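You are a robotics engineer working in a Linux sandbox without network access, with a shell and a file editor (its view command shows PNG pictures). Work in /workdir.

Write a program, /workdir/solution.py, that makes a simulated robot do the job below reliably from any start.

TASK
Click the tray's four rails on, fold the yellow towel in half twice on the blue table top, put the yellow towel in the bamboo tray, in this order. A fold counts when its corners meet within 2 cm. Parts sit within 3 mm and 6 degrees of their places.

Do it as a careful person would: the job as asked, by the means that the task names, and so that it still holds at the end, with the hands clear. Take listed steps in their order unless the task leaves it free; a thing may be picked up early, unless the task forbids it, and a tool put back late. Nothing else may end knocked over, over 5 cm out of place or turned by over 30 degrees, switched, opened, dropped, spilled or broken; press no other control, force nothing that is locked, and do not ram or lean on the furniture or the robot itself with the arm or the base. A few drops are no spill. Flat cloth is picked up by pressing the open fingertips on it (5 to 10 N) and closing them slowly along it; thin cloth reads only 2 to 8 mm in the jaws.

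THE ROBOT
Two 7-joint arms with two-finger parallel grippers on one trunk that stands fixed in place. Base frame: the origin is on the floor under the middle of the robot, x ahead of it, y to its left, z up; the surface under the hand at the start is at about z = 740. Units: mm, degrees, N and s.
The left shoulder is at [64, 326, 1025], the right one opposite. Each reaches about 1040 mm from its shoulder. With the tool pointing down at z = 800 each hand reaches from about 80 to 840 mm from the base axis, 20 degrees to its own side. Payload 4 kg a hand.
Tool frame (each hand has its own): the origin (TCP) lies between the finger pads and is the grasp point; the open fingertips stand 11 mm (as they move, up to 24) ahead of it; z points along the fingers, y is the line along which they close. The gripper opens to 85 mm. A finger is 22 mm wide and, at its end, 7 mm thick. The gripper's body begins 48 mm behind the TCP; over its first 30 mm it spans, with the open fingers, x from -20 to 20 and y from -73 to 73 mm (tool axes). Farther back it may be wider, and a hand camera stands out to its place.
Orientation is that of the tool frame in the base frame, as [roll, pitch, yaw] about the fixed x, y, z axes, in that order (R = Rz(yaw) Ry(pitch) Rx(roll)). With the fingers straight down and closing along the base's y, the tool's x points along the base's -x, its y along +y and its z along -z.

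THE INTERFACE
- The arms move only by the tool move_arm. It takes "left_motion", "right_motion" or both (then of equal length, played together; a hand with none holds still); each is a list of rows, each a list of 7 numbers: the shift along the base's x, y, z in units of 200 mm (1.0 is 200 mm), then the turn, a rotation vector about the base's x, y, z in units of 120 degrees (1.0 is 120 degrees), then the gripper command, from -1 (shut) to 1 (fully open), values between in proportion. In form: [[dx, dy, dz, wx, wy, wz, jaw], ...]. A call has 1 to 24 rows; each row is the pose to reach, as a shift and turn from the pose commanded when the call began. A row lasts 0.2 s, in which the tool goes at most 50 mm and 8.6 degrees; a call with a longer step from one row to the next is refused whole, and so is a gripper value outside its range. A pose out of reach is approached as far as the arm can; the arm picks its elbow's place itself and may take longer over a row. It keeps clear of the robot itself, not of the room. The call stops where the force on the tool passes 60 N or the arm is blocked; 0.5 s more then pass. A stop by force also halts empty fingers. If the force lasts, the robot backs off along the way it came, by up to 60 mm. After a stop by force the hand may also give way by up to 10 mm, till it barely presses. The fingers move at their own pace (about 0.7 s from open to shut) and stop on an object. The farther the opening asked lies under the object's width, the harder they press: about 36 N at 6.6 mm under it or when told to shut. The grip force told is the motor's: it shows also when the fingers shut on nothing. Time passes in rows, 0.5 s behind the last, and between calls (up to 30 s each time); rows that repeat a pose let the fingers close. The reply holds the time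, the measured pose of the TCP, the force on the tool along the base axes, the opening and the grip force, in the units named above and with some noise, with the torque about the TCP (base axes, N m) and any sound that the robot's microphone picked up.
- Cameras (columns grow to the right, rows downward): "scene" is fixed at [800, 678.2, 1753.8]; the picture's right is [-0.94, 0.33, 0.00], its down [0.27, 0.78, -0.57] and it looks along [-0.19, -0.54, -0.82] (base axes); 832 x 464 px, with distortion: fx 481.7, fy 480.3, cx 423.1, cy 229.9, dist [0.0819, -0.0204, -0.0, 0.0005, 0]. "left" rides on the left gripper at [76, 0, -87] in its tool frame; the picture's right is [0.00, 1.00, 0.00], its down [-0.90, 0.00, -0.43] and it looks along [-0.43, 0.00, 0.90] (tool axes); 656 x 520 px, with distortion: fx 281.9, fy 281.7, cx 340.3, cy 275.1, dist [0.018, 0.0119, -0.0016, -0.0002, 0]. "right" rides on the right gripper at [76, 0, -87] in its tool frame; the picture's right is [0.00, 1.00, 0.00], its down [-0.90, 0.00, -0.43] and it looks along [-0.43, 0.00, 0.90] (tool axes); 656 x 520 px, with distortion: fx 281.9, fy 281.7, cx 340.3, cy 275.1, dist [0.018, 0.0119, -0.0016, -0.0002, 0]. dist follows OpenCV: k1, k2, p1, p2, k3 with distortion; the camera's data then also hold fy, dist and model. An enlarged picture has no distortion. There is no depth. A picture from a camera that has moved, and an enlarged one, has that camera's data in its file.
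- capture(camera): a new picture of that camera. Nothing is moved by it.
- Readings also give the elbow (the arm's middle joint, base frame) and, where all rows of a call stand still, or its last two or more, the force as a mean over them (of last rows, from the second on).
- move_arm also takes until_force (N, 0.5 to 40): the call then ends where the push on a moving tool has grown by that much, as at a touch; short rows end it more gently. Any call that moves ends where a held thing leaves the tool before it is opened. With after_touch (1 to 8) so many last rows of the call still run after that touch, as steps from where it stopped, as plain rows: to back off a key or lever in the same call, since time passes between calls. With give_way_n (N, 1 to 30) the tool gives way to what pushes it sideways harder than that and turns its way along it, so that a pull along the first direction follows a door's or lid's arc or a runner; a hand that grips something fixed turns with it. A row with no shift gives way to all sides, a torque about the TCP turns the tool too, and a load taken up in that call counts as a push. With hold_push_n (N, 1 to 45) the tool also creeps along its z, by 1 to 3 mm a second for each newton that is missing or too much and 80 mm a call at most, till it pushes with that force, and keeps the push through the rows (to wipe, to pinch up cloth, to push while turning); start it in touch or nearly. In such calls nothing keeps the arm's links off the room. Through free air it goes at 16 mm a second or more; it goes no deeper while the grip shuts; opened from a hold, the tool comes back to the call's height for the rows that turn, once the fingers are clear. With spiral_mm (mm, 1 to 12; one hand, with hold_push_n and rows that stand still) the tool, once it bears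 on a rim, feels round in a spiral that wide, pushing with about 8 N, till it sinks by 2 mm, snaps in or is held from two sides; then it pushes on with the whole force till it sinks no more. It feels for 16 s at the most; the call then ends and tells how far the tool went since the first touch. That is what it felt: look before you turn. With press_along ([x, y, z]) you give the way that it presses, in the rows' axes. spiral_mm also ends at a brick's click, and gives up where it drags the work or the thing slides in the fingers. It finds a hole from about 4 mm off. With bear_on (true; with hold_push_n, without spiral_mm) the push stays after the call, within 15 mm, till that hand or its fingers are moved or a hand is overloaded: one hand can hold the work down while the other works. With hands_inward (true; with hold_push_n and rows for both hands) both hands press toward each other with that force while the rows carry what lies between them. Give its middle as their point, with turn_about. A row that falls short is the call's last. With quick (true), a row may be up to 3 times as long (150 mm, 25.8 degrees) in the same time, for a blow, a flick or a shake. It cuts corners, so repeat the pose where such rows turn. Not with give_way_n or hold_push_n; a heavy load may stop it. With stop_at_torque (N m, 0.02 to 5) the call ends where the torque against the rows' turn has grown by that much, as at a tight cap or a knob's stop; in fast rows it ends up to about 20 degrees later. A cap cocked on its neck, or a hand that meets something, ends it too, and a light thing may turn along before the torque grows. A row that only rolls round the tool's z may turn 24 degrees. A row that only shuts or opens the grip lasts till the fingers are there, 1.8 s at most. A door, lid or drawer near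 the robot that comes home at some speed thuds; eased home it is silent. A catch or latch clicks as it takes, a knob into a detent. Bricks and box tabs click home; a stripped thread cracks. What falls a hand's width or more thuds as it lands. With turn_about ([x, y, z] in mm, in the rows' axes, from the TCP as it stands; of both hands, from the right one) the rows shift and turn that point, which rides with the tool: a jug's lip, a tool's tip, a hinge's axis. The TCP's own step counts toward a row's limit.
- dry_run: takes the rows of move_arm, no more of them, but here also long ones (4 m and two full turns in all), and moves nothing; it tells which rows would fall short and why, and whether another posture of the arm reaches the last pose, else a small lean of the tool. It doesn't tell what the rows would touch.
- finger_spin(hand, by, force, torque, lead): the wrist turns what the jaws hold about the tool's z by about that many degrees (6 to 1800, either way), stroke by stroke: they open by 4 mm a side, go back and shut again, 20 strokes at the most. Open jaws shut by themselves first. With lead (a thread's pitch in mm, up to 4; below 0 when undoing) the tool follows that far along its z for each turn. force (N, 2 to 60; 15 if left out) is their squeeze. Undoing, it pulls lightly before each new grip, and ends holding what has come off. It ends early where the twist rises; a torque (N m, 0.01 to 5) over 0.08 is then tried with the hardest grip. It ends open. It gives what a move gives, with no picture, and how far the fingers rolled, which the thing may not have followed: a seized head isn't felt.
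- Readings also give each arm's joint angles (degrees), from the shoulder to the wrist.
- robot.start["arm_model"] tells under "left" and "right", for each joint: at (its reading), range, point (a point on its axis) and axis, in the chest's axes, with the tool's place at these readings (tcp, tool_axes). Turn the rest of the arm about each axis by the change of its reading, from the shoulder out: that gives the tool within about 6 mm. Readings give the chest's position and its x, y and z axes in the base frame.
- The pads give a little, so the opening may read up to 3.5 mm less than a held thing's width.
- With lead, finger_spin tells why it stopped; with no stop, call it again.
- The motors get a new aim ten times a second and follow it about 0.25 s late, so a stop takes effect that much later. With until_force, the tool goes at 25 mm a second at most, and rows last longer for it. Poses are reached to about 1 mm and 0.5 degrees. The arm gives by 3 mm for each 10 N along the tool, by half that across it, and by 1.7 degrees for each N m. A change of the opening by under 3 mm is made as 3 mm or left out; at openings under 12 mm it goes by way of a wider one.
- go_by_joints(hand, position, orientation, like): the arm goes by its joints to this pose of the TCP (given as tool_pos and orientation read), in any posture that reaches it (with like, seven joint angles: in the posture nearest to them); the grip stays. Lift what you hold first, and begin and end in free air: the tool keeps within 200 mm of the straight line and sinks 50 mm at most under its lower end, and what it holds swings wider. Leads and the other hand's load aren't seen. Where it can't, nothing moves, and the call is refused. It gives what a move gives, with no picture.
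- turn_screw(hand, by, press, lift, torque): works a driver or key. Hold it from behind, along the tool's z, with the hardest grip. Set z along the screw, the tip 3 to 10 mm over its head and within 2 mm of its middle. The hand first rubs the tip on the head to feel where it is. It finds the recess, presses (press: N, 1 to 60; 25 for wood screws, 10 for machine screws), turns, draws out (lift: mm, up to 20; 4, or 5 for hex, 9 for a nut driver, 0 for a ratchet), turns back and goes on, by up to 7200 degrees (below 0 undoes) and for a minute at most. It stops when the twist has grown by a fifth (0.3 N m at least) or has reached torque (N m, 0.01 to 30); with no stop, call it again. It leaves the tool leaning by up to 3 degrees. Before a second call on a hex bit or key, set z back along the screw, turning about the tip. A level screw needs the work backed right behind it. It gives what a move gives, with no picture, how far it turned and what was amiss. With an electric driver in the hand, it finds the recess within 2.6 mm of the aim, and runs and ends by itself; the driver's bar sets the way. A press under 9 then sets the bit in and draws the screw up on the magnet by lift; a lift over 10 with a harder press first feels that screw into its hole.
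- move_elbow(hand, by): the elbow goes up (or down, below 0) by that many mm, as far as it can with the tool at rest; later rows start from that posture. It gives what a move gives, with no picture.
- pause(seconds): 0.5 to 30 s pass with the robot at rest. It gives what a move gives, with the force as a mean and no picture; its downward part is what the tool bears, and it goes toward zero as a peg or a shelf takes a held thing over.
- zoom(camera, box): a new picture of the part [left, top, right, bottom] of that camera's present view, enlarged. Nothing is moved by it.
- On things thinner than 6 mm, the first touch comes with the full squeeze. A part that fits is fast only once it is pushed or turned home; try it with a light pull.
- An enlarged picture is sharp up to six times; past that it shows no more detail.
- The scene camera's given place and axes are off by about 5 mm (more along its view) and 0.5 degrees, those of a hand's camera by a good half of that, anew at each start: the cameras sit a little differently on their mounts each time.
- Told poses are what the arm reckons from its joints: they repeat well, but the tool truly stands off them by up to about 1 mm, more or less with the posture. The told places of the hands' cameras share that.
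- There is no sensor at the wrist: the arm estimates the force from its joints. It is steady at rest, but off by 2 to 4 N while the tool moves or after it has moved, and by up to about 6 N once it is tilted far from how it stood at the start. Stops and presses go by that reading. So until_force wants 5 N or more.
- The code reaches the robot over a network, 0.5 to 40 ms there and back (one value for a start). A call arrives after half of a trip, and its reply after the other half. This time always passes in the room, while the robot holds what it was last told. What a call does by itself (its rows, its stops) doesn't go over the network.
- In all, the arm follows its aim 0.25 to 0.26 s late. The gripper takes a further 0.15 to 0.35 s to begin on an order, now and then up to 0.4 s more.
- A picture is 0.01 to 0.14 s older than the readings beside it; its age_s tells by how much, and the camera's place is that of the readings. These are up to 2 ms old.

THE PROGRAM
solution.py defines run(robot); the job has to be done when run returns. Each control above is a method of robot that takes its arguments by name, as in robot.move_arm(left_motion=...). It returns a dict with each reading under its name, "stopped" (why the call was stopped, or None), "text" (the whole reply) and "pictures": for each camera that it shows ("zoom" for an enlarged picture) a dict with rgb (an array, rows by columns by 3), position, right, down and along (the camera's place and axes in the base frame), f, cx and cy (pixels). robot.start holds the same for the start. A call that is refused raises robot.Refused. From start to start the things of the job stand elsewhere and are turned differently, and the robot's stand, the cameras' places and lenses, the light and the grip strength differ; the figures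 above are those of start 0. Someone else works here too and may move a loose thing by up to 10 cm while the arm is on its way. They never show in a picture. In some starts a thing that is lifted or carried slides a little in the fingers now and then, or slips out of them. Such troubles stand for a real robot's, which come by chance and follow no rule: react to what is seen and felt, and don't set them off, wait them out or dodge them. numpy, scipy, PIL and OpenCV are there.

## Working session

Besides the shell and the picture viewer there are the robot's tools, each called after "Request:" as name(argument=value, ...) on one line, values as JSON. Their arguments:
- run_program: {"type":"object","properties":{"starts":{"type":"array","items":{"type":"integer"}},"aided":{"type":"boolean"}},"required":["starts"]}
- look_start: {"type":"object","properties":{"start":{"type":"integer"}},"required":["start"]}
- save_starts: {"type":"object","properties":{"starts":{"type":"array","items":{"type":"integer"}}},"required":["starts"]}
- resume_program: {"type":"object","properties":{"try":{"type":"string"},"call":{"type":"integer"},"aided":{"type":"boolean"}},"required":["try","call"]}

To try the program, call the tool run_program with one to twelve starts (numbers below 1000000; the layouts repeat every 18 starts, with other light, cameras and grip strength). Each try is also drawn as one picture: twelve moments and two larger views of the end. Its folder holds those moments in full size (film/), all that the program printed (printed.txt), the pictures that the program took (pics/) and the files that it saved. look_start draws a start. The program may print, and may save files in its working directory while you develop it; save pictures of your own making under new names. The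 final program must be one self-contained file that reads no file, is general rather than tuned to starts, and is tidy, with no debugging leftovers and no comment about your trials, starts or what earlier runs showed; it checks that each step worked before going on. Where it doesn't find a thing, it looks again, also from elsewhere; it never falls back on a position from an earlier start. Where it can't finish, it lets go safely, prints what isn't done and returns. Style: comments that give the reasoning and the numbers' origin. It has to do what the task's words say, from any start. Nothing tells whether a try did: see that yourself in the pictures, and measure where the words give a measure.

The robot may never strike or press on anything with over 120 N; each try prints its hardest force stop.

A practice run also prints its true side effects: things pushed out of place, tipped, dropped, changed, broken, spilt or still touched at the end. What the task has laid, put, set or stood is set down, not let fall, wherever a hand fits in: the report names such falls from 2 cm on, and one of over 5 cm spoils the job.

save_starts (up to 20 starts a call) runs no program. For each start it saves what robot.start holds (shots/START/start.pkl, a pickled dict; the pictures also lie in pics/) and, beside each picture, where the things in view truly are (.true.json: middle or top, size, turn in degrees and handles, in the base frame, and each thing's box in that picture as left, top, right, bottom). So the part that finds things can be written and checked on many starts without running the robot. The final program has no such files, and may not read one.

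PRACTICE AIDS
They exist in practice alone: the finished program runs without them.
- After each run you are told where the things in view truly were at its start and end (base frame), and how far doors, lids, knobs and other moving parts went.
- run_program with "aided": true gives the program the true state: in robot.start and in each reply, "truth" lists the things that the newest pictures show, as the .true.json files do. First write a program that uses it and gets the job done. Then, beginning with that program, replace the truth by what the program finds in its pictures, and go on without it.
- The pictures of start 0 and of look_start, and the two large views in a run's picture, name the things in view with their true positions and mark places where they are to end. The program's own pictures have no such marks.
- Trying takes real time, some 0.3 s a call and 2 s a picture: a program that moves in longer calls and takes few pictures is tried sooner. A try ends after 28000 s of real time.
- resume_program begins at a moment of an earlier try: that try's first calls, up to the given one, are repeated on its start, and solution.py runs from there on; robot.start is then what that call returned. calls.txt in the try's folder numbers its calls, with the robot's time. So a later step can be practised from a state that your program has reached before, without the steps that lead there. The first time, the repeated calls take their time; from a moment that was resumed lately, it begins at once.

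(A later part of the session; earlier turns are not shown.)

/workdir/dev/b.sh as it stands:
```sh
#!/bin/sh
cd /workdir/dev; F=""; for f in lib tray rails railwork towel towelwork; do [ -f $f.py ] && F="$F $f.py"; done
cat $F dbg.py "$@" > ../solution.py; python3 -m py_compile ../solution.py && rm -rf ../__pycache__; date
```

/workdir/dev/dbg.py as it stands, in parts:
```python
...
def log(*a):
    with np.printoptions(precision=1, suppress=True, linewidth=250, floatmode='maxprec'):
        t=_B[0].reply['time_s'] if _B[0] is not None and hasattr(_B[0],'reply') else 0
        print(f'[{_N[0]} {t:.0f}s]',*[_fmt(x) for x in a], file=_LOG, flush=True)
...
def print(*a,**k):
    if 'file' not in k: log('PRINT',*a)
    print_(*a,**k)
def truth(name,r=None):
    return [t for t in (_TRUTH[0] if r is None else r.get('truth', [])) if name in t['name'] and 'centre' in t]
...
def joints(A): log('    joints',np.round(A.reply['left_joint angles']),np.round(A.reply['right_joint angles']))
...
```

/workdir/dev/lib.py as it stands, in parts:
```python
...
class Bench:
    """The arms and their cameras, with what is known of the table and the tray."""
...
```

```bash
cd /workdir/runs && ls 025_start20 025_start20/film | head -50; ls 025_start20/pics | wc -l; cat ../dev/ex.py
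```

```text
025_start20:
calls.txt
film
film.png
log.txt
pics
printed.txt
solution.py

025_start20/film:
00_0s.png
01_45s.png
02_71s.png
03_107s.png
04_137s.png
05_200s.png
06_247s.png
07_343s.png
08_426s.png
09_583s.png
10_685s.png
11_789s.png
154
def pinch(A,h,xy,hd,span=50,top=775,push=7,n=10,strict=True):
    A.move(**{h:reaching(h,at(xy,top+80),hd,opening=span)})
    q=reaching(h,at(xy,top),hd,opening=span)
    A.move(**{h:q})
    A.move(**{h:changed(q,shift=(0,0,730-top))},step=5,until_force=6)
    A.move(**{h:[changed(A.q[h],opening=w) for w in np.linspace(span-3,0,n)]},rest=2,hold_push_n=push); brief(A,h,'shut')
    if A.width(h)<0.8 and strict: raise Stuck('pinch')
def top(A,robot,h,xy,z=1050):
    A.move(**{h:reaching(h,at(xy,z),0)}); return tw(robot,'top',h)
def both(A,mid,dirn,gap,z,hl,hr,lean=15,**k):
    d=way(dirn)
    return dict(left=reaching('left',at(np.array(mid)+d*gap/2,z),hl,-lean*d,0),right=reaching('right',at(np.array(mid)-d*gap/2,z),hr,lean*d,0))
def path(A,steps,**k):
    A.move(left=[s['left'] for s in steps],right=[s['right'] for s in steps],**k); brief(A,'left'); brief(A,'right')
def zoom_at(robot,view,point,mm=120,cam='scene'):
    u,v=view.pixels(np.array(point,float)); r=mm*view.K[0,0]/dist(point,view.place)
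    return robot.zoom(camera=cam,box=[int(u-r),int(v-r*.7),int(u+r),int(v+r*.7)])
def pinch2(A,G,H,span=50,top=765,push=7,n=10):
    hs=list(G)
    A.move(**{h:reaching(h,at(G[h],top+80),H[h],opening=span) for h in hs})
    q={h:reaching(h,at(G[h],top-10),H[h],opening=span) for h in hs}
    A.move(**q)
    for h in hs:
        A.move(**{h:changed(q[h],shift=(0,0,730-top))},step=5,until_force=6)
        A.move(**{h:[changed(A.q[h],opening=w) for w in np.linspace(span-3,0,n)]},rest=2,hold_push_n=push); brief(A,h,'shut')
def unpinch(A,h,span=50,push=5,n=10):
    A.move(**{h:changed(A.q[h],shift=(0,0,-25))},step=5,until_force=5); brief(A,h,'touch')
    A.move(**{h:[changed(A.q[h],opening=w) for w in np.linspace(4,span,n)]},rest=2,hold_push_n=push); brief(A,h,'opened')
    A.move(**{h:changed(A.q[h],shift=(0,0,60))})
def taut(A,N=5):
    d=unit(A.q['left'][:3]-A.q['right'][:3])
    A.move(left=changed(A.q['left'],shift=20*d),right=changed(A.q['right'],shift=-20*d),step=1.5,until_force=N); brief(A,'left','taut'); brief(A,'right','taut')
    return dist(tip_of(A.q['left']),tip_of(A.q['right']))
def unpinch2(A,span=50,push=5,n=10):
    for h in HANDS: A.move(**{h:changed(A.q[h],shift=(0,0,-25))},step=5,until_force=5)
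    A.move(**{h:[changed(A.q[h],opening=w) for w in np.linspace(4,span,n)] for h in HANDS},rest=2,hold_push_n=push); brief(A,'left','opened'); brief(A,'right','opened')
    A.move(**{h:changed(A.q[h],shift=(0,0,60)) for h in HANDS})
SPAN,INSET,ALONG=50,29,22
def pair(mid,dirn,gap,z,flip,opening=0):
    d=way(dirn); mid=np.array(mid,float)
    return dict(left=reaching('left',at(mid+d*gap/2,z),dirn+flip['left'],opening=opening),right=reaching('right',at(mid-d*gap/2,z),dirn+flip['right'],opening=opening))
def grab(A,L,R,n,flip,push=7):
    e=unit(L-R); mid=(L+R)/2+INSET*n; gap=dist(L,R)-2*ALONG
    P=lambda z:pair(mid,angle(e),gap,z,flip,SPAN)
    A.move(**P(850)); brief(A,'left'); brief(A,'right'); joints(A)
    A.move(**P(750))
    A.move(left=A.q['left'],right=A.q['right'],rest=6,hold_push_n=push); brief(A,'left','down'); brief(A,'right','down')
    A.move(**{h:[changed(A.q[h],opening=w) for w in np.linspace(SPAN-3,0,10)] for h in HANDS},rest=2,hold_push_n=push); brief(A,'left','shut'); brief(A,'right','shut')
    return mid,angle(e),gap
def iron(A,hands,out,push=6,span=64):
    A.move(**{h:A.q[h] for h in hands},rest=8,hold_push_n=push)
    for h in hands: brief(A,h,'down')
    A.move(**{h:[changed(A.q[h],opening=w,shift=at(out,0)*(w-A.width(h))/2) for w in np.linspace(8,span,14)] for h in hands},rest=2,hold_push_n=push)
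    for h in hands: brief(A,h,'opened')
    A.move(**{h:changed(A.q[h],shift=(0,0,70)) for h in hands})
def sfold(A,robot,held,free,D,xh,y,flip):
    c=tw(robot,'start'); L,R=c[held[0],:2].mean(0),c[held[1],:2].mean(0)
    if len(held)>2: R=held[2]
    n=across(unit(L-R))
    mid,dirn,gap=grab(A,L,R,n,flip); tw(robot,'pinched'); robot.capture(camera='left'); robot.capture(camera='right')
    s=INSET+SPAN/2; Lh=D-s
    P=lambda x,z:pair([x,y],90,gap,z,flip)
    path(A,[pair(mid+n*100,dirn,gap,900,flip),pair([540,y],(dirn+90)/2,gap,740+Lh,flip),P(560,780+Lh)],step=25); tw(robot,'hang')
    g=taut(A); log(gap,g); gap=g-2
    path(A,[P(xh,770+Lh)],step=20); tw(robot,'taut'); robot.capture(camera='left')
    Rr=D/2-s
    path(A,[P(xh,740+Lh),P(xh-D/2+5,745+Rr+12)],step=15); c=tw(robot,'half'); robot.capture(camera='left'); robot.capture(camera='right')
    B=c[free[0],:2].mean(0); log('B',B)
    xc=B[0]-D/2; y=B[1]-ALONG-gap/2
    path(A,[P(xc+Rr*np.cos(a),747+Rr*np.sin(a)) for a in np.radians([75,60,45,30,15,3])],step=15); tw(robot,'down'); robot.capture(camera='left')
    iron(A,HANDS,np.array([1.,0]))
    A.move(right=pose([450,-280,1020],0))
    return top(A,robot,'left',[xh-D/4-20,y],950)
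def gpinch(A,h,inner,out,span,pin=1.0,tilt=0,push=7,n=10,hd=None):
    """inner: where the inner finger's pad stands; out: toward the hem. tilt>0 lowers the outer finger."""
    inner=np.array(inner,float); out=np.array(out,float)
    hd=heading_near(h,inner,angle(across(out)),180) if hd is None else hd
    Q=lambda w,z: tip_pose(at(inner+out*(span/2-pin*(span-w)/2),z),hd,-tilt*out,w)
    A.move(**{h:Q(span,820)}); A.move(**{h:Q(span,748)})
    A.move(**{h:A.q[h]},rest=6,hold_push_n=push); z=tip_of(A.q[h])[2]
    A.move(**{h:[Q(w,z) for w in np.linspace(span-3,0,n)]},rest=3,hold_push_n=push); brief(A,h,'shut')
def cycle(A,robot,S,h,inner,out,span,tag,**k):
    log('==',tag); out=np.array(out,float)
    gpinch(A,h,inner,out,span,**k); tw(robot,'pinched',h)
    q=A.q[h].copy()
    A.move(**{h:changed(q,shift=(*(-25*out),70))},step=15); brief(A,h,'up'); tw(robot,'up'); zoom_at(robot,S,q[:3],110)
    A.move(**{h:changed(q,shift=(0,0,6))},step=15)
    iron(A,[h],out,span=span+14); tw(robot,'after',h)
def pair(mid,dirn,gap,z,flip=dict(left=0,right=0),opening=0,lean=(0,0)):
    d=way(dirn); mid=np.array(mid,float); lean=np.array(lean,float)
    return dict(left=reaching('left',at(mid+d*gap/2,z),dirn+flip['left'],lean,opening),right=reaching('right',at(mid-d*gap/2,z),dirn+flip['right'],lean,opening))
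def cgrab(A,L,R,span,push=7):
    mid=(L+R)/2; gap=dist(L,R); dirn=angle(L-R)
    P=lambda z:pair(mid,dirn,gap,z,opening=span)
    A.move(**P(860)); A.move(**P(750))
    A.move(left=A.q['left'],right=A.q['right'],rest=6,hold_push_n=push)
    A.move(**{h:[changed(A.q[h],opening=w) for w in np.linspace(span-4,0,int(span/5))] for h in HANDS},rest=2,hold_push_n=push); brief(A,'left','shut'); brief(A,'right','shut')
    return mid,dirn,gap
def cfold(A,robot,S,L,R,span,D,xh,y):
    mid,dirn,gap=cgrab(A,L,R,span); tw(robot,'pinched'); robot.capture(camera='left')
    Lh=D/2-span/2
    P=lambda x,z,lean=0:pair([x,y],90,gap,z,lean=(lean,0))
    path(A,[pair(mid,dirn,gap,770+Lh)],step=20); tw(robot,'hang')
    path(A,[P(xh+15,760+Lh)],step=20); tw(robot,'hang2'); robot.capture(camera='left')
    path(A,[P(xh-Lh*.6,740+Lh*.4,20),P(xh-Lh-15,752,35)],step=15); tw(robot,'down'); robot.capture(camera='left')
    A.move(**{h:changed(A.q[h],opening=20) for h in HANDS})
    A.move(**{h:changed(A.q[h],shift=(-50,0,30)) for h in HANDS},step=15)
    A.move(**{h:changed(A.q[h],shift=(0,0,100)) for h in HANDS})
    A.move(right=pose([450,-280,1020],0))
    return top(A,robot,'left',[xh-D/4-20,y],950)
```

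```bash
cd /workdir/runs && for s in 25 27 28 30 31 34 35; do echo "=== $s"; grep -v -e "update_tray True" -e "> pick_rail" -e "> put_back" -e check_rails -e free_place -e "> hand_over" -e "> move_rail" -e "  STOP" -e "take_hold True" 025_start$s/log.txt | sed 's/; the commanded pose is now the measured one//' | cut -c1-170 | head -22; grep -A30 FAILED 025_start$s/log.txt | tail -2; done
```

```text
=== 25
[15 35s] < calibrate_on_tray None [ 659.3 -310.3  172.6] [-1.4  2.8  1.  -0.  -0.1 -0. ] table [672. -68.]
[15 35s] > drag_tray [ 587.2 -312.2  172.6]
[29 62s] < spot_rail (([425.1  93.1 747.5] 252.4 140.0 90.0) 0.58) true ([431.  84. 747.] -107.0 90)
[37 76s] < take_hold False left [ 425.1   92.6  865.9 -107.8    0.3   -0.2   32. ] 32.0
[37 76s] PRINT Trying again, because the jaws missed the rail
[46 89s] < spot_rail (([396.1   3.7 747.5] 252.9 140.0 90.0) 0.60) true ([402.  -5. 747.] -107.0 90)
[62 114s] < spot_rail (([712.8 143.1 747.5] 337.3 140.0 90.0) 0.62) true ([718. 141. 747.] -23.0 90)
[78 140s] < spot_rail (([419.5 -28.8 747.5] 269.6 140.0 90.0) 0.58) true ([428. -36. 747.] -90.0 90)
[94 165s] < spot_rail (([479.5 -31.4 747.5] 269.1 140.0 90.0) 0.58) true ([487. -37. 747.] -90.0 90)
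[110 190s] < spot_rail (([413.  -47.  747.5] 270.9 140.0 90.0) 0.63) true ([414. -51. 747.] -90.0 90)
[118 203s] PRINT Trying again, because stopped in row 8 (left hand): the held thing left the tool
[127 214s] < spot_rail (([461.9  15.1 747.5] 316.2 140.0 90.0) 0.65) true ([466.  12. 747.] -44.0 90)
[143 234s] < spot_rail (([471.7 -71.4 747.5] 314.6 140.0 90.0) 0.63) true ([476. -75. 747.] -45.0 90)
[159 257s] < spot_rail (([508.1  94.3 747.5] 30.0 140.0 90.0) 0.60) true ([513.  98. 747.] 30.0 90)
[175 282s] < spot_rail (([405.5 -60.6 747.5] 270.0 140.0 90.0) 0.58) true ([414. -67. 747.] -90.0 90)
[191 308s] < spot_rail (([539.6 124.6 747.5] 45.0 140.0 90.0) 0.63) true ([542. 128. 747.] 45.0 90)
[207 334s] < spot_rail (([420.2 -28.1 747.5] 270.0 140.0 90.0) 0.59) true ([428. -37. 747.] -90.0 90)
[223 360s] < spot_rail (([480.4 -32.8 747.5] 269.1 140.0 90.0) 0.59) true ([489. -39. 747.] -90.0 90)
[239 386s] < spot_rail (([405.2 -45.  747.5] 269.6 140.0 90.0) 0.58) true ([414. -52. 747.] -90.0 90)
[255 414s] < spot_rail (([538.5 124.6 747.5] 45.4 140.0 90.0) 0.63) true ([542. 129. 747.] 45.0 90)
[271 442s] < spot_rail (([419.5 -30.6 747.5] 270.0 140.0 90.0) 0.58) true ([428. -36. 747.] -90.0 90)
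[287 468s] < spot_rail (([480.3 -28.3 747.5] 269.1 140.0 90.0) 0.60) true ([488. -36. 747.] -91.0 90)
<run_path>.Stuck: not all rails went on

=== 27
[15 33s] < calibrate_on_tray None [ 502.4 -350.9  100.3] [ 2.9 -1.9  4.8 -0.2 -0.1 -0. ] table [568. -60.]
[19 40s] < spot_rail (([331.9  39.4 747.5] 93.5 140.0 90.0) 0.72) true ([322.  39. 747.] 93.0 90)
[29 56s] > seat_rail 140.0
[32 63s] < rail_in_hand -12.5 true (-11.2 -0.24 19.2 1)
[36 68s]   heard  snap
[42 79s] < spot_rail (([528.5 185.2 747.5] 214.2 140.0 90.0) 0.73) true ([534. 175. 747.] -145.0 90)
[48 88s] < take_hold False left [553.1 202.3 865.5  33.9   0.4   0.   32. ] 31.8
[48 88s] PRINT Trying again, because the jaws missed the rail
[57 99s] < spot_rail (([604.6 183.4 747.5] 215.6 140.0 90.0) 0.76) true ([611. 174. 747.] -144.0 90)
[68 119s] > seat_rail 140.0
[71 125s] < rail_in_hand -12.0 true (-10.2 0.03 18.4 1)
[75 131s]   heard  snap
[81 141s] < spot_rail (([505.8 407.2 747.5] 25.8 210.0 90.0) 0.00) true ([504. 406. 747.] 133.0 90)
[97 166s] < spot_rail (([464.8 169.2 747.5] 15.4 210.0 90.0) 0.75) true ([464. 171. 747.] 105.0 90)
[107 182s] > seat_rail 210.0
[109 186s] < rail_in_hand -13.2 true (-11.5 -0.26 20.0 0)
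[113 191s]   heard  snap
[139 239s] FAILED Traceback (most recent call last):
  File "solution.py", line 974, in run
    click_rails_on(bench)
    ~~~~~~~~~~~~~~^^^^^^^
  File "solution.py", line 882, in click_rails_on
<run_path>.Stuck: a rail was not found

=== 28
[15 34s] < calibrate_on_tray None [ 427.8 -419.2   21.2] [ 1.3 -0.4  1.9  0.1 -0.2 -0. ] table [516. -16.]
[19 41s] < spot_rail (([366.7 161.4 747.5] 188.6 140.0 90.0) 0.74) true ([368. 159. 747.] -171.0 90)
[30 59s] > seat_rail 140.0
[33 66s] < rail_in_hand -14.8 true (-13.5 -0.09 23.2 3)
[40 75s] < rail_in_hand -14.0 true (-13.4 0.12 21.8 1)
[47 99s] < rail_in_hand -14.0 true (-13.1 -0.53 23.0 0)
[57 116s] < spot_rail (([604.  279.3 747.5] 253.7 210.0 90.0) 0.81) true ([606. 278. 747.] -16.0 90)
[63 124s] < take_hold False left [612.1 309.2 865.   73.6   0.3   0.1  32. ] 32.0
[63 124s] PRINT Trying again, because the jaws missed the rail
[72 135s] < spot_rail (([567.5 320.5 747.5] 253.7 210.0 90.0) 0.80) true ([569. 318. 747.] -16.0 90)
[77 142s] PRINT Trying again, because stopped in row 3 (left hand): the held thing left the tool
[86 154s] < spot_rail (([605.3 347.9 747.5] 265.2 210.0 90.0) 0.79) true ([607. 347. 747.] -1.00 90)
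[97 175s] > seat_rail 210.0
[98 178s] PRINT Trying again, because stopped in row 11 (right hand): the held thing left the tool
[106 190s] < spot_rail (([ 421.5 -130.8  747.5] 357.9 210.0 90.0) 0.78) true ([ 422. -121.  747.] 86.0 90)
[116 206s] > seat_rail 210.0
[124 218s] PRINT Trying again, because the rail did not click home
[139 241s] < spot_rail (([349.2 394.8 747.5] 342.4 210.0 90.0) 0.74) true ([351. 402. 747.] 72.0 90)
[149 256s] > seat_rail 210.0
[157 269s] PRINT Trying again, because the rail did not click home
[174 296s] < spot_rail (([275.9  37.3 760. ] 90.0 210.0 0.00) 0.97) true ([286.  31. 779.] -180.0 0)
[178 303s] < take_hold False right [274.9  36.5 864.   90.    0.1  -0.3  32. ] 32.0
<run_path>.Stuck: not all rails went on

=== 30
[15 31s] < calibrate_on_tray None [ 557.4 -399.2   12.9] [ 0.8  2.1  0.2 -0.   0.   0. ] table [ 620. -116.]
[19 38s] < spot_rail (([606.7  73.3 747.5] 181.3 140.0 90.0) 0.79) true ([606.  68. 747.] -179.0 90)
[30 56s] > seat_rail 140.0
[33 62s] < rail_in_hand -11.8 true (-10.3 0.50 19.4 0)
[37 68s]   heard  snap
[43 80s] < spot_rail (([462.5 122.1 747.5] 249.0 140.0 90.0) 0.75) true ([468. 121. 747.] -110.0 90)
[53 96s] > seat_rail 140.0
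[55 99s] < rail_in_hand -13.2 true (-12.2 -0.26 21.2 1)
[62 108s] < rail_in_hand -13.8 true (-12.4 0.15 16.6 1)
[72 126s] < spot_rail (([626.9 284.3 760. ] 23.1 210.0 0.00) 0.80) true ([626. 284. 753.] -67.0 0)
[80 139s] PRINT Trying again, because stopped in row 5 (left hand): the held thing left the tool
[89 150s] < spot_rail (([591.3 238.1 760. ] 3.42 210.0 0.00) 0.80) true ([590. 239. 753.] -87.0 0)
[107 179s] < spot_rail (([431.5  15.9 760. ] 90.4 210.0 0.00) 0.75) true ([430.  17. 753.] -180.0 0)
[112 187s] > seat_rail 210.0
[114 190s] PRINT Trying again, because the rail does not sit right in the hand
[115 192s] FAILED Traceback (most recent call last):
  File "solution.py", line 891, in click_rails_on
    seat_rail(bench, rail.length)
    ~~~~~~~~~^^^^^^^^^^^^^^^^^^^^
  File "solution.py", line 950, in g
    r=f(*a,**k)
  File "solution.py", line 830, in seat_rail
    bench.move(**{hand: pose(at(xy, CARRY_Z), heading, opening=0)})
    ~~~~~~~~~~^^^^^^^^^^^^^^^^^^^^^^^^^^^^^^^^^^^^^^^^^^^^^^^^^^^^^
=== 31
[15 34s] < calibrate_on_tray None [ 532.6 -329.8  151.2] [-0.8 -0.2 -3.8 -0.   0.   0.7] table [572. -68.]
[19 42s] < spot_rail (([351.6  92.4 747.5] 246.9 140.0 90.0) 0.71) true ([358.  92. 747.] -113.0 90)
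[29 59s] > seat_rail 140.0
[31 62s] < rail_in_hand -14.8 true (-13.2 0.40 18.4 1)
[38 71s] < rail_in_hand -14.5 true (-13.0 0.61 18.4 1)
[48 92s] < spot_rail (([460.6 172.2 747.5] 282.9 140.0 90.0) 0.73) true ([467. 174. 747.] -77.0 90)
[58 107s] > seat_rail 140.0
[60 110s] < rail_in_hand -11.2 true (-9.62 1.12 18.1 0)
[64 116s]   heard  snap
[70 127s] < spot_rail (([452.4 314.2 746. ] 11.1 210.0 180.0) 0.83) true ([451. 317. 753.] -79.0 0)
[80 143s] > seat_rail 210.0
[82 146s] < rail_in_hand -14.5 true (-12.7 -0.23 18.2 180)
[89 155s] < update_tray False [ 532.9 -330.2  151.1] true ([ 531. -330.  758.] -119.0 0)
[89 155s] PRINT Trying again, because the tray is not where it was
[103 178s] < spot_rail (([344.  -21.3 746. ] 90.9 210.0 180.0) 0.70) true ([342. -21. 753.] -180.0 180)
[109 188s] PRINT Trying again, because stopped in row 17 (left hand): the arm was blocked (upper arm on something outside)
[123 211s] < spot_rail (([344.  133.5 746. ] 90.0 210.0 180.0) 0.71) true ([342. 133. 753.] 180.0 180)
[129 222s] PRINT Trying again, because stopped in row 17 (left hand): the arm was blocked (upper arm on something outside)
[143 244s] < spot_rail (([345.  131.8 746. ] 90.0 210.0 180.0) 0.69) true ([343. 132. 753.] -180.0 180)
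[159 270s] < spot_rail (([ 324.2 -149.8  746. ] 90.0 210.0 180.0) 0.72) true ([ 322. -151.  753.] 180.0 180)
[165 281s] PRINT Trying again, because stopped in row 17 (left hand): the arm was blocked (upper arm on something outside)
[179 303s] < spot_rail (([345.  130.8 746. ] 90.0 210.0 180.0) 0.71) true None
<run_path>.Stuck: not all rails went on

=== 34
[15 33s] < calibrate_on_tray None [ 559.5 -289.9  100.3] [ 2.4  0.3  2.8  0.2 -0.1 -0. ] table [724. -16.]
[19 40s] < spot_rail (([517.6 116.6 747.5] 243.4 140.0 90.0) 0.79) true ([521. 112. 747.] -116.0 90)
[30 60s] > seat_rail 140.0
[33 67s] < rail_in_hand -10.5 true (-9.09 0.33 18.2 0)
[37 71s]   heard  snap
[43 81s] < spot_rail (([625.7 259.  747.5] 185.5 140.0 90.0) 0.85) true ([625. 254. 747.] -175.0 90)
[54 101s] > seat_rail 140.0
[57 107s] < rail_in_hand -11.8 true (-10.3 0.64 15.4 0)
[64 119s] < rail_in_hand -11.2 true (-10.3 1.13 15.6 0)
[74 137s] < spot_rail (([593.8 336.9 747.5] 188.1 210.0 90.0) 0.87) true ([594. 332. 747.] -82.0 90)
[85 157s] > seat_rail 210.0
[88 163s] < rail_in_hand -11.2 true (-10.2 0.11 16.5 1)
[94 171s] < rail_in_hand -11.2 true (-10.7 -0.23 16.7 0)
[100 179s] < rail_in_hand -11.5 true (-11.1 -0.29 16.9 0)
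[106 186s] < rail_in_hand -11.0 true (-10.3 0.35 17.3 0)
[111 210s] PRINT Trying again, because the rail did not click home
[127 234s] < spot_rail (([565.8 452.9 747.5] 340.2 210.0 90.0) 0.00) true ([568. 462. 747.] 51.0 90)
[143 263s] < spot_rail (([563.   29.7 747.5] 269.9 210.0 90.0) 0.71) true ([570.  31. 747.] 0.00 90)
[153 280s] > seat_rail 210.0
[155 284s] < rail_in_hand -13.2 true (-12.3 -0.06 18.3 0)
[159 290s]   heard  snap
[165 302s] < spot_rail (([496.5  32.5 746. ] 90.0 210.0 180.0) 0.80) true ([493.  34. 753.] -180.0 0)
    ~~~~~~~~~~^^^^^^^^^^^^^^^^^^^^^^^^^^^^^^^^^^^^^^^^^^^^^^^^^^^^^
  File "solution.py", line 305, in move
=== 35
[15 34s] < calibrate_on_tray None [ 598.5 -314.9    2.4] [ 1.4 -0.8 -1.7 -0.1  0.   0. ] table [572. -64.]
[19 40s] < spot_rail (([385.7 117.4 747.5] 12.0 210.0 90.0) 0.78) true ([381. 124. 747.] 102.0 90)
[29 54s] > seat_rail 210.0
[31 58s] < rail_in_hand -15.0 true (-14.6 0.31 19.4 0)
[35 63s]   heard  snap
[41 74s] < spot_rail (([634.1 177.6 747.5] 251.5 140.0 90.0) 0.77) true ([639. 174. 747.] -108.0 90)
[52 95s] > seat_rail 140.0
[55 102s] < rail_in_hand -11.0 true (-10.2 0.13 21.8 2)
[59 106s]   heard  snap
[65 119s] < spot_rail (([370.5 360.6 747.5] 150.5 210.0 90.0) 0.00) true ([365. 356. 747.] -120.0 90)
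[74 134s]   REACH (left_joint angles: [-108.8, -71.8, -143.7, 29.7, -33.7, 85.4, 36.6] left hand out of reach, approached as far as the arm can: row 2 (row 2: the arm wou
[74 135s] PRINT Trying again, because a pose was out of reach
[89 157s] < spot_rail (([341.5 152.7 747.5] 89.6 210.0 90.0) 0.77) true ([336. 154. 747.] 180.0 90)
[95 164s]   REACH (left_joint angles: [-157.0, -28.4, -174.9, 114.9, -53.3, 39.7, 175.2] left hand out of reach, approached as far as the arm can: row 10 (row 10: joint 3
[95 167s] PRINT Trying again, because a pose was out of reach
[109 186s] < spot_rail (([340.7 136.4 747.5] 90.0 210.0 90.0) 0.77) true ([335. 138. 747.] -180.0 90)
[115 193s]   REACH (left_joint angles: [-156.2, -28.3, -175.1, 115.1, -54.0, 38.8, 175.0] left hand out of reach, approached as far as the arm can: row 10 (row 10: joint 
[115 195s] PRINT Trying again, because a pose was out of reach
[129 215s] < spot_rail (([341.5 136.  747.5] 90.0 210.0 90.0) 0.76) true ([336. 138. 747.] 180.0 90)
[135 221s]   REACH (left_joint angles: [-156.5, -28.5, -175.3, 114.8, -53.7, 39.0, 175.0] left hand out of reach, approached as far as the arm can: row 10 (row 10: joint 
[135 224s] PRINT Trying again, because a pose was out of reach
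[149 243s] < spot_rail (([341.5 135.9 747.5] 90.0 210.0 90.0) 0.76) true ([336. 139. 747.] -180.0 90)
<run_path>.Stuck: not all rails went on
```

View /workdir/runs/025_start24/film.png

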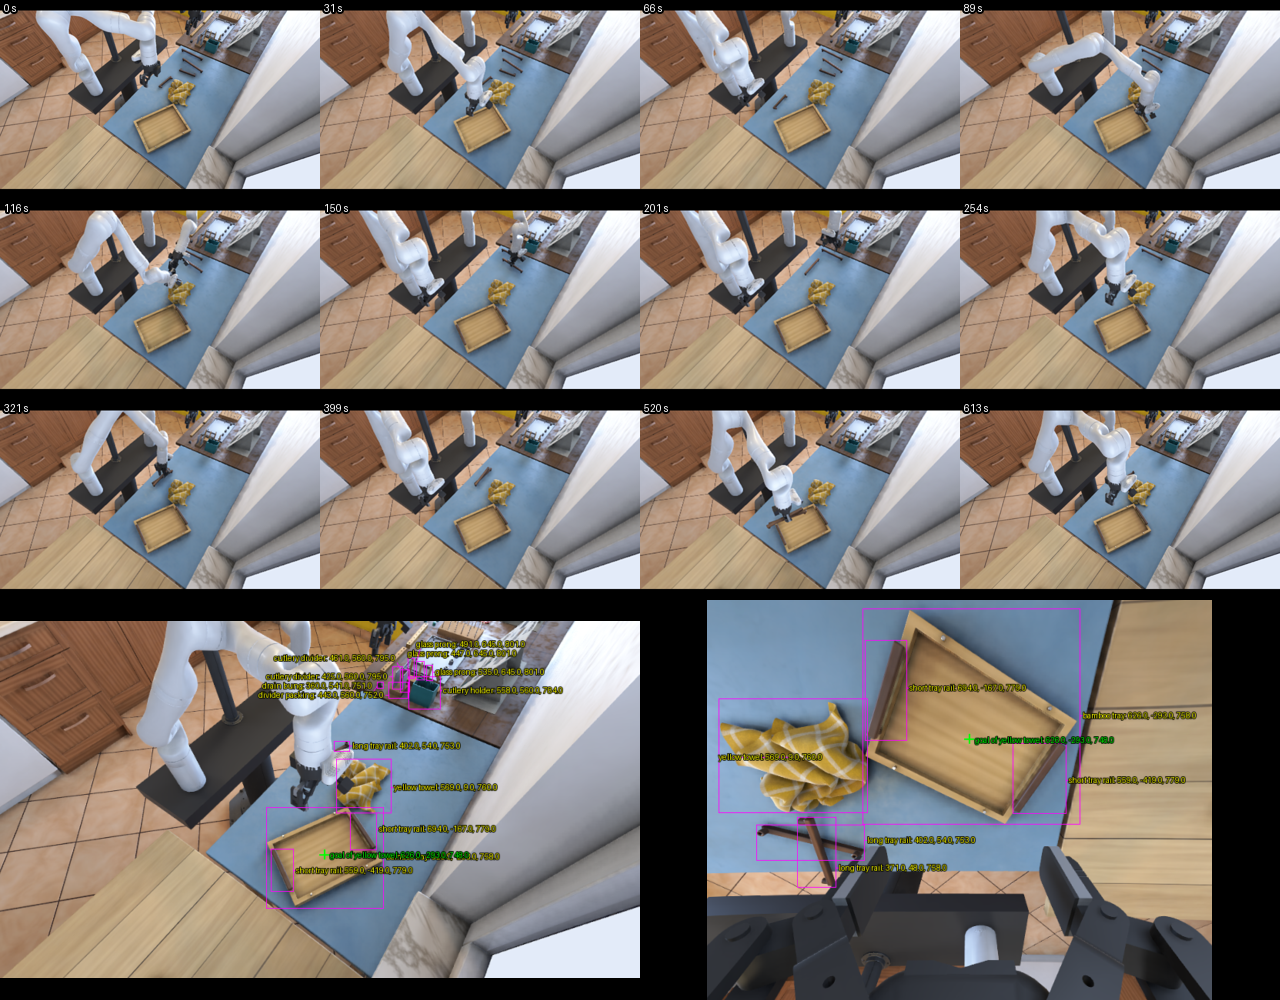

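```bash
cd /workdir && cat dev/ld.py dev/off.py dev/d24.py dev/mont.py; python3 - <<'E'
import json,glob,collections
for s in range(18):
    seen={}
    for f in glob.glob(f'shots/{s}/pics/*.true.json'):
        d=json.load(open(f)); d=d if isinstance(d,list) else d.get('things',d)
        for t in d:
            if 'rail' in t['name'] and 'centre' in t: seen[tuple(t['centre'])]=(t['name'][0],t['tilt'])
    print(s,sorted([(v[0],v[1],k[:2]) for k,v in seen.items()],key=lambda r:r[2][1]))
E
sed -n 78,112p runs/025_start34/calls.txt | cut -c1-220; grep -n -A3 "seat_rail 210" runs/025_start34/log.txt | head -12; tail -12 runs/025_start27/log.txt | head -3; tail -3 runs/025_start34/log.txt;  tail -3 runs/025_start30/log.txt
```

```text
import sys; sys.path.insert(0,'/workdir/dev')
from off import *
for _f in ('lib','tray','rails','towel'):
    if os.path.exists(f'/workdir/dev/{_f}.py'): exec(compile(open(f'/workdir/dev/{_f}.py').read(),_f,'exec'))
def truths(s):
    T={}
    for c in ('scene','left','right'):
        for t in json.load(open(f'/workdir/shots/{s}/pics/000_{c}.true.json'))['things']:
            T[(t['name'],tuple(t.get('centre',t.get('top'))))]=t
    return list(T.values())
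import json,glob,os,sys,pickle
import cv2,numpy as np
np.set_printoptions(precision=1,suppress=True,linewidth=200)
def loadpic(png):
    d=json.load(open(png[:-4]+'.json')); d['rgb']=cv2.imread(png)[...,::-1].copy(); return d
def show(name,ims,cols=3):
    ims=[(im if im.ndim==3 else np.dstack([im]*3)) for im in ims]
    ims=[(im*255 if im.dtype==bool else im).astype(np.uint8) for im in ims]
    H=max(i.shape[0] for i in ims); W=max(i.shape[1] for i in ims)
    ims=[np.pad(i,((0,H-i.shape[0]),(0,W-i.shape[1]),(0,0))) for i in ims]
    cols=min(cols,len(ims))
    ims+= [np.zeros((H,W,3),np.uint8)]*(-len(ims)%cols)
    cv2.imwrite('/workdir/pics/'+name+'.png',np.vstack([np.hstack(ims[i:i+cols]) for i in range(0,len(ims),cols)])[...,::-1])
exec(open('/workdir/dev/ld.py').read())
DS={int(f.split('start')[1].split('/')[0]):pickle.load(open(f,'rb')) for f in sorted(glob.glob('/workdir/runs/024_*/data.pkl'))}
import sys,cv2,numpy as np,os
# usage: mont.py out cols width files...
out=sys.argv[1]; cols=int(sys.argv[2]); W=int(sys.argv[3]); fs=sys.argv[4:]
ims=[]
for f in fs:
    im=cv2.imread(f); h=int(im.shape[0]*W/im.shape[1]); im=cv2.resize(im,(W,h),interpolation=cv2.INTER_AREA if W<im.shape[1] else cv2.INTER_CUBIC)
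    cv2.putText(im,os.path.basename(f)[:-4],(4,14),0,0.45,(0,0,255),1); ims.append(im)
rows=[]
for i in range(0,len(ims),cols):
    r=ims[i:i+cols]; H=max(x.shape[0] for x in r)
    r=[np.pad(x,((0,H-x.shape[0]),(0,0),(0,0))) for x in r]+[np.zeros((H,W,3),np.uint8)]*(cols-len(r))
    rows.append(np.hstack(r))
cv2.imwrite(out,np.vstack(rows))
0 [('l', 90, (460.0, 184.0)), ('s', 90, (584.0, 247.0)), ('l', 90, (459.0, 405.0)), ('s', 90, (704.0, 421.0))]
1 [('l', 90, (463.0, 143.0)), ('s', 90, (595.0, 272.0)), ('s', 90, (420.0, 289.0)), ('l', 90, (525.0, 433.0))]
2 [('s', 90, (451.0, -65.0)), ('s', 90, (720.0, 97.0)), ('l', 0, (629.0, 224.0)), ('l', 90, (519.0, 318.0))]
3 [('s', 90, (566.0, 83.0)), ('s', 90, (612.0, 166.0)), ('l', 90, (472.0, 237.0)), ('l', 90, (475.0, 307.0))]
4 [('s', 90, (347.0, 37.0)), ('s', 90, (371.0, 232.0)), ('l', 0, (533.0, 244.0)), ('l', 90, (482.0, 395.0))]
5 [('s', 90, (355.0, 33.0)), ('s', 90, (373.0, 180.0)), ('l', 90, (622.0, 274.0)), ('l', 90, (426.0, 283.0))]
6 [('s', 90, (437.0, 31.0)), ('s', 90, (525.0, 213.0)), ('l', 0, (520.0, 297.0)), ('l', 0, (454.0, 408.0))]
7 [('s', 90, (431.0, 84.0)), ('s', 90, (718.0, 141.0)), ('l', 0, (623.0, 313.0)), ('l', 90, (577.0, 399.0))]
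8 [('s', 90, (432.0, 80.0)), ('s', 90, (619.0, 120.0)), ('l', 0, (477.0, 240.0)), ('l', 0, (524.0, 323.0))]
9 [('s', 90, (322.0, 39.0)), ('s', 90, (533.0, 175.0)), ('l', 0, (407.0, 265.0)), ('l', 90, (504.0, 406.0))]
10 [('s', 90, (368.0, 159.0)), ('l', 90, (606.0, 278.0)), ('s', 0, (321.0, 299.0)), ('l', 90, (351.0, 402.0))]
11 [('s', 90, (346.0, -116.0)), ('s', 90, (521.0, 133.0)), ('l', 90, (360.0, 151.0)), ('l', 90, (541.0, 249.0))]
12 [('s', 90, (606.0, 68.0)), ('s', 90, (468.0, 121.0)), ('l', 0, (626.0, 284.0)), ('l', 90, (563.0, 366.0))]
13 [('s', 90, (358.0, 92.0)), ('s', 90, (467.0, 174.0)), ('l', 0, (451.0, 317.0)), ('l', 90, (489.0, 421.0))]
14 [('s', 90, (439.0, 240.0)), ('s', 90, (606.0, 290.0)), ('l', 90, (644.0, 413.0)), ('l', 90, (498.0, 481.0))]
15 [('s', 90, (310.0, 123.0)), ('l', 90, (583.0, 234.0)), ('s', 90, (299.0, 360.0)), ('l', 90, (506.0, 391.0))]
16 [('s', 90, (521.0, 112.0)), ('s', 90, (625.0, 254.0)), ('l', 90, (594.0, 332.0)), ('l', 90, (569.0, 462.0))]
17 [('l', 90, (381.0, 124.0)), ('s', 90, (639.0, 174.0)), ('s', 0, (432.0, 240.0)), ('l', 90, (365.0, 356.0))]
78 144.0 s move_arm
79 145.1 s move_arm
80 148.4 s move_arm
81 151.5 s move_arm
82 153.0 s move_arm
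83 154.3 s move_arm
84 155.4 s move_arm
85 156.7 s move_arm
86 160.5 s move_arm
87 163.4 s move_arm
88 163.4 s capture
89 165.3 s move_arm
90 166.0 s move_arm
91 168.5 s move_arm
92 169.4 s move_arm
93 171.1 s move_arm
94 171.1 s capture
95 172.8 s move_arm
96 173.6 s move_arm
97 176.3 s move_arm
98 177.2 s move_arm
99 178.7 s move_arm
100 178.7 s capture
101 180.7 s move_arm
102 181.5 s move_arm
103 183.8 s move_arm
104 184.8 s move_arm
105 186.3 s move_arm
106 186.3 s capture
107 188.0 s move_arm
108 188.7 s move_arm
109 191.7 s move_arm
110 208.8 s move_arm
111 209.7 s move_arm
112 210.4 s move_arm
25:[85 157s] > seat_rail 210.0
26-[88 163s] < update_tray True [ 560.1 -290.3  100.6] true ([ 560. -290.  758.] -169.0 0)
27-[88 163s] < rail_in_hand -11.2 true (-10.2 0.11 16.5 1)
28-[94 171s] < update_tray True [ 559.7 -289.8  100.5] true ([ 560. -290.  758.] -169.0 0)
--
47:[153 280s] > seat_rail 210.0
48-[155 284s] < update_tray True [ 555.6 -294.1  102.5] true ([ 555. -293.  758.] -167.0 0)
49-[155 284s] < rail_in_hand -13.2 true (-12.3 -0.06 18.3 0)
50-[159 290s]   heard  snap
  File "solution.py", line 974, in run
    click_rails_on(bench)
    ~~~~~~~~~~~~~~^^^^^^^
    raise Mishap(reply["stopped"])
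<run_path>.Mishap: stopped in row 6 (right hand): the held thing left the tool; the commanded pose is now the measured one

    raise Mishap(reply["stopped"])
<run_path>.Mishap: stopped in row 8 (right hand): the held thing left the tool; the commanded pose is now the measured one
```

View /workdir/runs/025_start27/film.png

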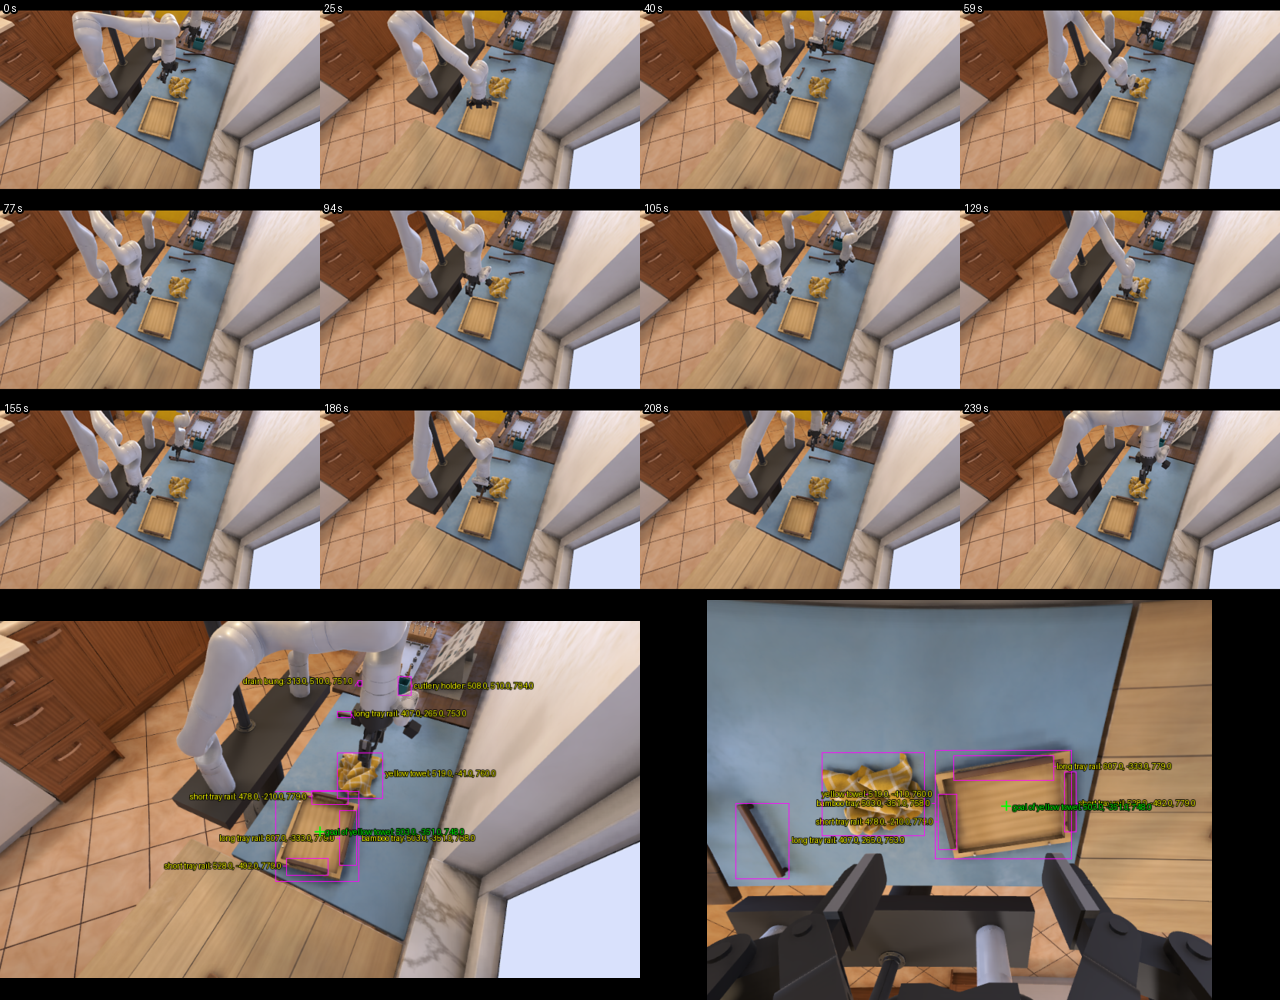

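View /workdir/runs/025_start18/film.png

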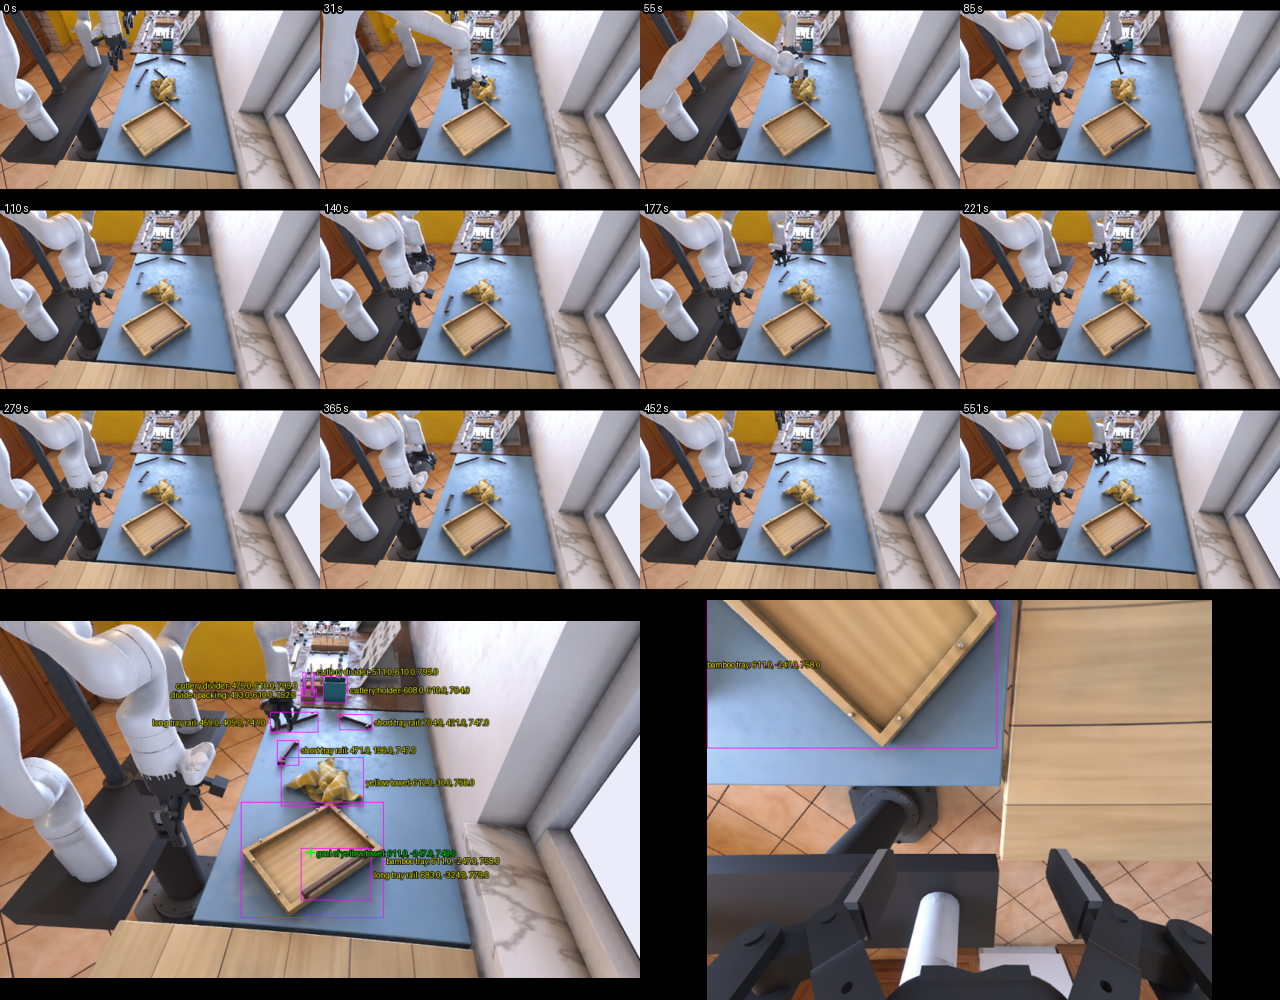

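```bash
cd /workdir && ls runs/025_start34/pics | head -40 | tr '\n' ' '; echo; ls runs/025_start18/pics | head -30 | tr '\n' ' '; sed -n 25,46p runs/025_start34/log.txt | cut -c1-250
```

```text
000_left.json 000_left.png 000_right.json 000_right.png 000_scene.json 000_scene.png 006_left.json 006_left.png 007_right.json 007_right.png 009_right.json 009_right.png 011_right.json 011_right.png 014_right.json 014_right.png 016_right.json 016_right.png 019_right.json 019_right.png 021_left.json 021_left.png 024_left.json 024_left.png 042_right.json 042_right.png 052_left.json 052_left.png 055_left.json 055_left.png 073_right.json 073_right.png 081_right.json 081_right.png 091_left.json 091_left.png 094_left.json 094_left.png 111_right.json 111_right.png 
000_left.json 000_left.png 000_right.json 000_right.png 000_scene.json 000_scene.png 006_left.json 006_left.png 007_right.json 007_right.png 009_right.json 009_right.png 012_right.json 012_right.png 014_right.json 014_right.png 017_right.json 017_right.png 019_right.json 019_right.png 022_left.json 022_left.png 024_left.json 024_left.png 040_right.json 040_right.png 050_left.json 050_left.png 052_left.json 052_left.png [85 157s] > seat_rail 210.0
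[88 163s] < update_tray True [ 560.1 -290.3  100.6] true ([ 560. -290.  758.] -169.0 0)
[88 163s] < rail_in_hand -11.2 true (-10.2 0.11 16.5 1)
[94 171s] < update_tray True [ 559.7 -289.8  100.5] true ([ 560. -290.  758.] -169.0 0)
[94 171s] < rail_in_hand -11.2 true (-10.7 -0.23 16.7 0)
[100 179s] < update_tray True [ 558.5 -290.7  100.4] true ([ 559. -290.  758.] -169.0 0)
[100 179s] < rail_in_hand -11.5 true (-11.1 -0.29 16.9 0)
[106 186s] < update_tray True [ 558.8 -291.5  100.2] true ([ 558. -291.  758.] -170.0 0)
[106 186s] < rail_in_hand -11.0 true (-10.3 0.35 17.3 0)
[111 210s] PRINT Trying again, because the rail did not click home
[111 210s] > put_back
[123 228s] < update_tray True [ 556.  -294.5  102.5] true ([ 555. -293.  758.] -167.0 0)
[123 228s] < check_rails None {0, 2}
[127 234s] < spot_rail (([565.8 452.9 747.5] 340.2 210.0 90.0) 0.00) true ([568. 462. 747.] 51.0 90)
[127 234s] > move_rail left ([565.8 452.9 747.5] 340.2 210.0 90.0)
[129 237s] < free_place ([564.  30.] 90)
[129 237s] > pick_rail left ([565.8 452.9 747.5] 340.2 210.0 90.0) 45.0 [0. 0.]
[133 245s] < take_hold True left [608.3 438.1 765.9 -19.8  -0.1  -0.4   0. ] 13.2
[143 263s] < spot_rail (([563.   29.7 747.5] 269.9 210.0 90.0) 0.71) true ([570.  31. 747.] 0.00 90)
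[143 263s] > hand_over ([563.   29.7 747.5] 269.9 210.0 90.0)
[143 263s] > pick_rail left ([563.   29.7 747.5] 269.9 210.0 90.0) -30.0
[147 269s] < take_hold True left [562.7  59.9 766.5 -90.3   0.2  -0.    0. ] 12.8
```

```bash
cd /workdir && sed -n 44,56p runs/025_start18/calls.txt; cat > dev/x1.py <<'E'
def zoom(bench,point,mm=120):
    p=bench.robot.capture(camera='scene')['pictures']['scene']
    R=np.array([p['right'],p['down'],p['along']]); c=R@(np.array(point,float)-p['position'])
    u,v=p['cx']+p['f']*c[0]/c[2],p['cy']+p['f']*c[1]/c[2]; r=mm*p['f']/c[2]
    return bench.robot.zoom(camera='scene',box=[int(u-r),int(v-r*.7),int(u+r),int(v+r*.7)])
def run(robot):
    b=Bench(robot); b.q['left'][6]=0
    log(robot.start['text'][:900])
    log(b.q['left'],b.q['right']); joints(b)
    zoom(b,b.q['left'][:3],200); robot.capture(camera='right'); robot.capture(camera='left'); log(truth('rail'),truth('towel'))
E
dev/b.sh x1.py
```

```text
44 82.8 s move_arm
45 84.0 s move_arm
46 85.1 s move_arm
47 87.8 s move_arm
48 89.2 s move_arm
49 90.5 s move_arm
50 92.2 s move_arm
51 93.5 s move_arm
52 94.2 s move_arm
53 97.7 s move_arm
54 98.6 s move_arm
55 100.2 s move_arm
56 101.4 s move_arm
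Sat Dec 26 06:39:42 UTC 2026
```

Request:
resume_program(try="025_start18", call=49, aided=true)

```text
start 18: the program ran to its end; ended at 91 s after 4 calls; force stops 0; side effects: linen rail3 is still touched; picture: runs/026_start18/film.png
truly, at the start (base frame, mm): bamboo tray middle [610.0, -247.0, 758.0], turned 133.0 degrees; long tray rail middle [459.0, 405.0, 747.0], turned 127.0 degrees; long tray rail middle [460.0, 184.0, 747.0], turned -9.0 degrees; short tray rail middle [704.0, 421.0, 747.0], turned 152.0 degrees; short tray rail middle [584.0, 247.0, 747.0], turned -49.0 degrees; yellow towel middle [619.0, 59.0, 760.0], its own corners [[558.0, 159.0, 741.0], [555.0, 16.0, 741.0], [733.0, -3.0, 741.0], [678.0, 187.0, 741.0]], 22% lying open; bamboo tray top [610.0, -247.0, 748.0], turned -47.0 degrees
truly, at the end (base frame, mm): bamboo tray middle [611.0, -247.0, 758.0], turned 133.0 degrees; long tray rail middle [459.0, 405.0, 747.0], turned 127.0 degrees; long tray rail middle [683.0, -324.0, 779.0], turned 133.0 degrees; short tray rail middle [704.0, 421.0, 747.0], turned 152.0 degrees; short tray rail middle [531.0, 44.0, 833.0], turned -47.0 degrees; yellow towel middle [612.0, 28.0, 760.0], its own corners [[488.0, 42.0, 795.0], [556.0, -8.0, 741.0], [744.0, 2.0, 742.0], [623.0, 178.0, 741.0]], 21% lying open; blue table top top [670.0, 35.0, 740.0], turned 90.0 degrees; bamboo tray top [611.0, -247.0, 748.0], turned -47.0 degrees
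```

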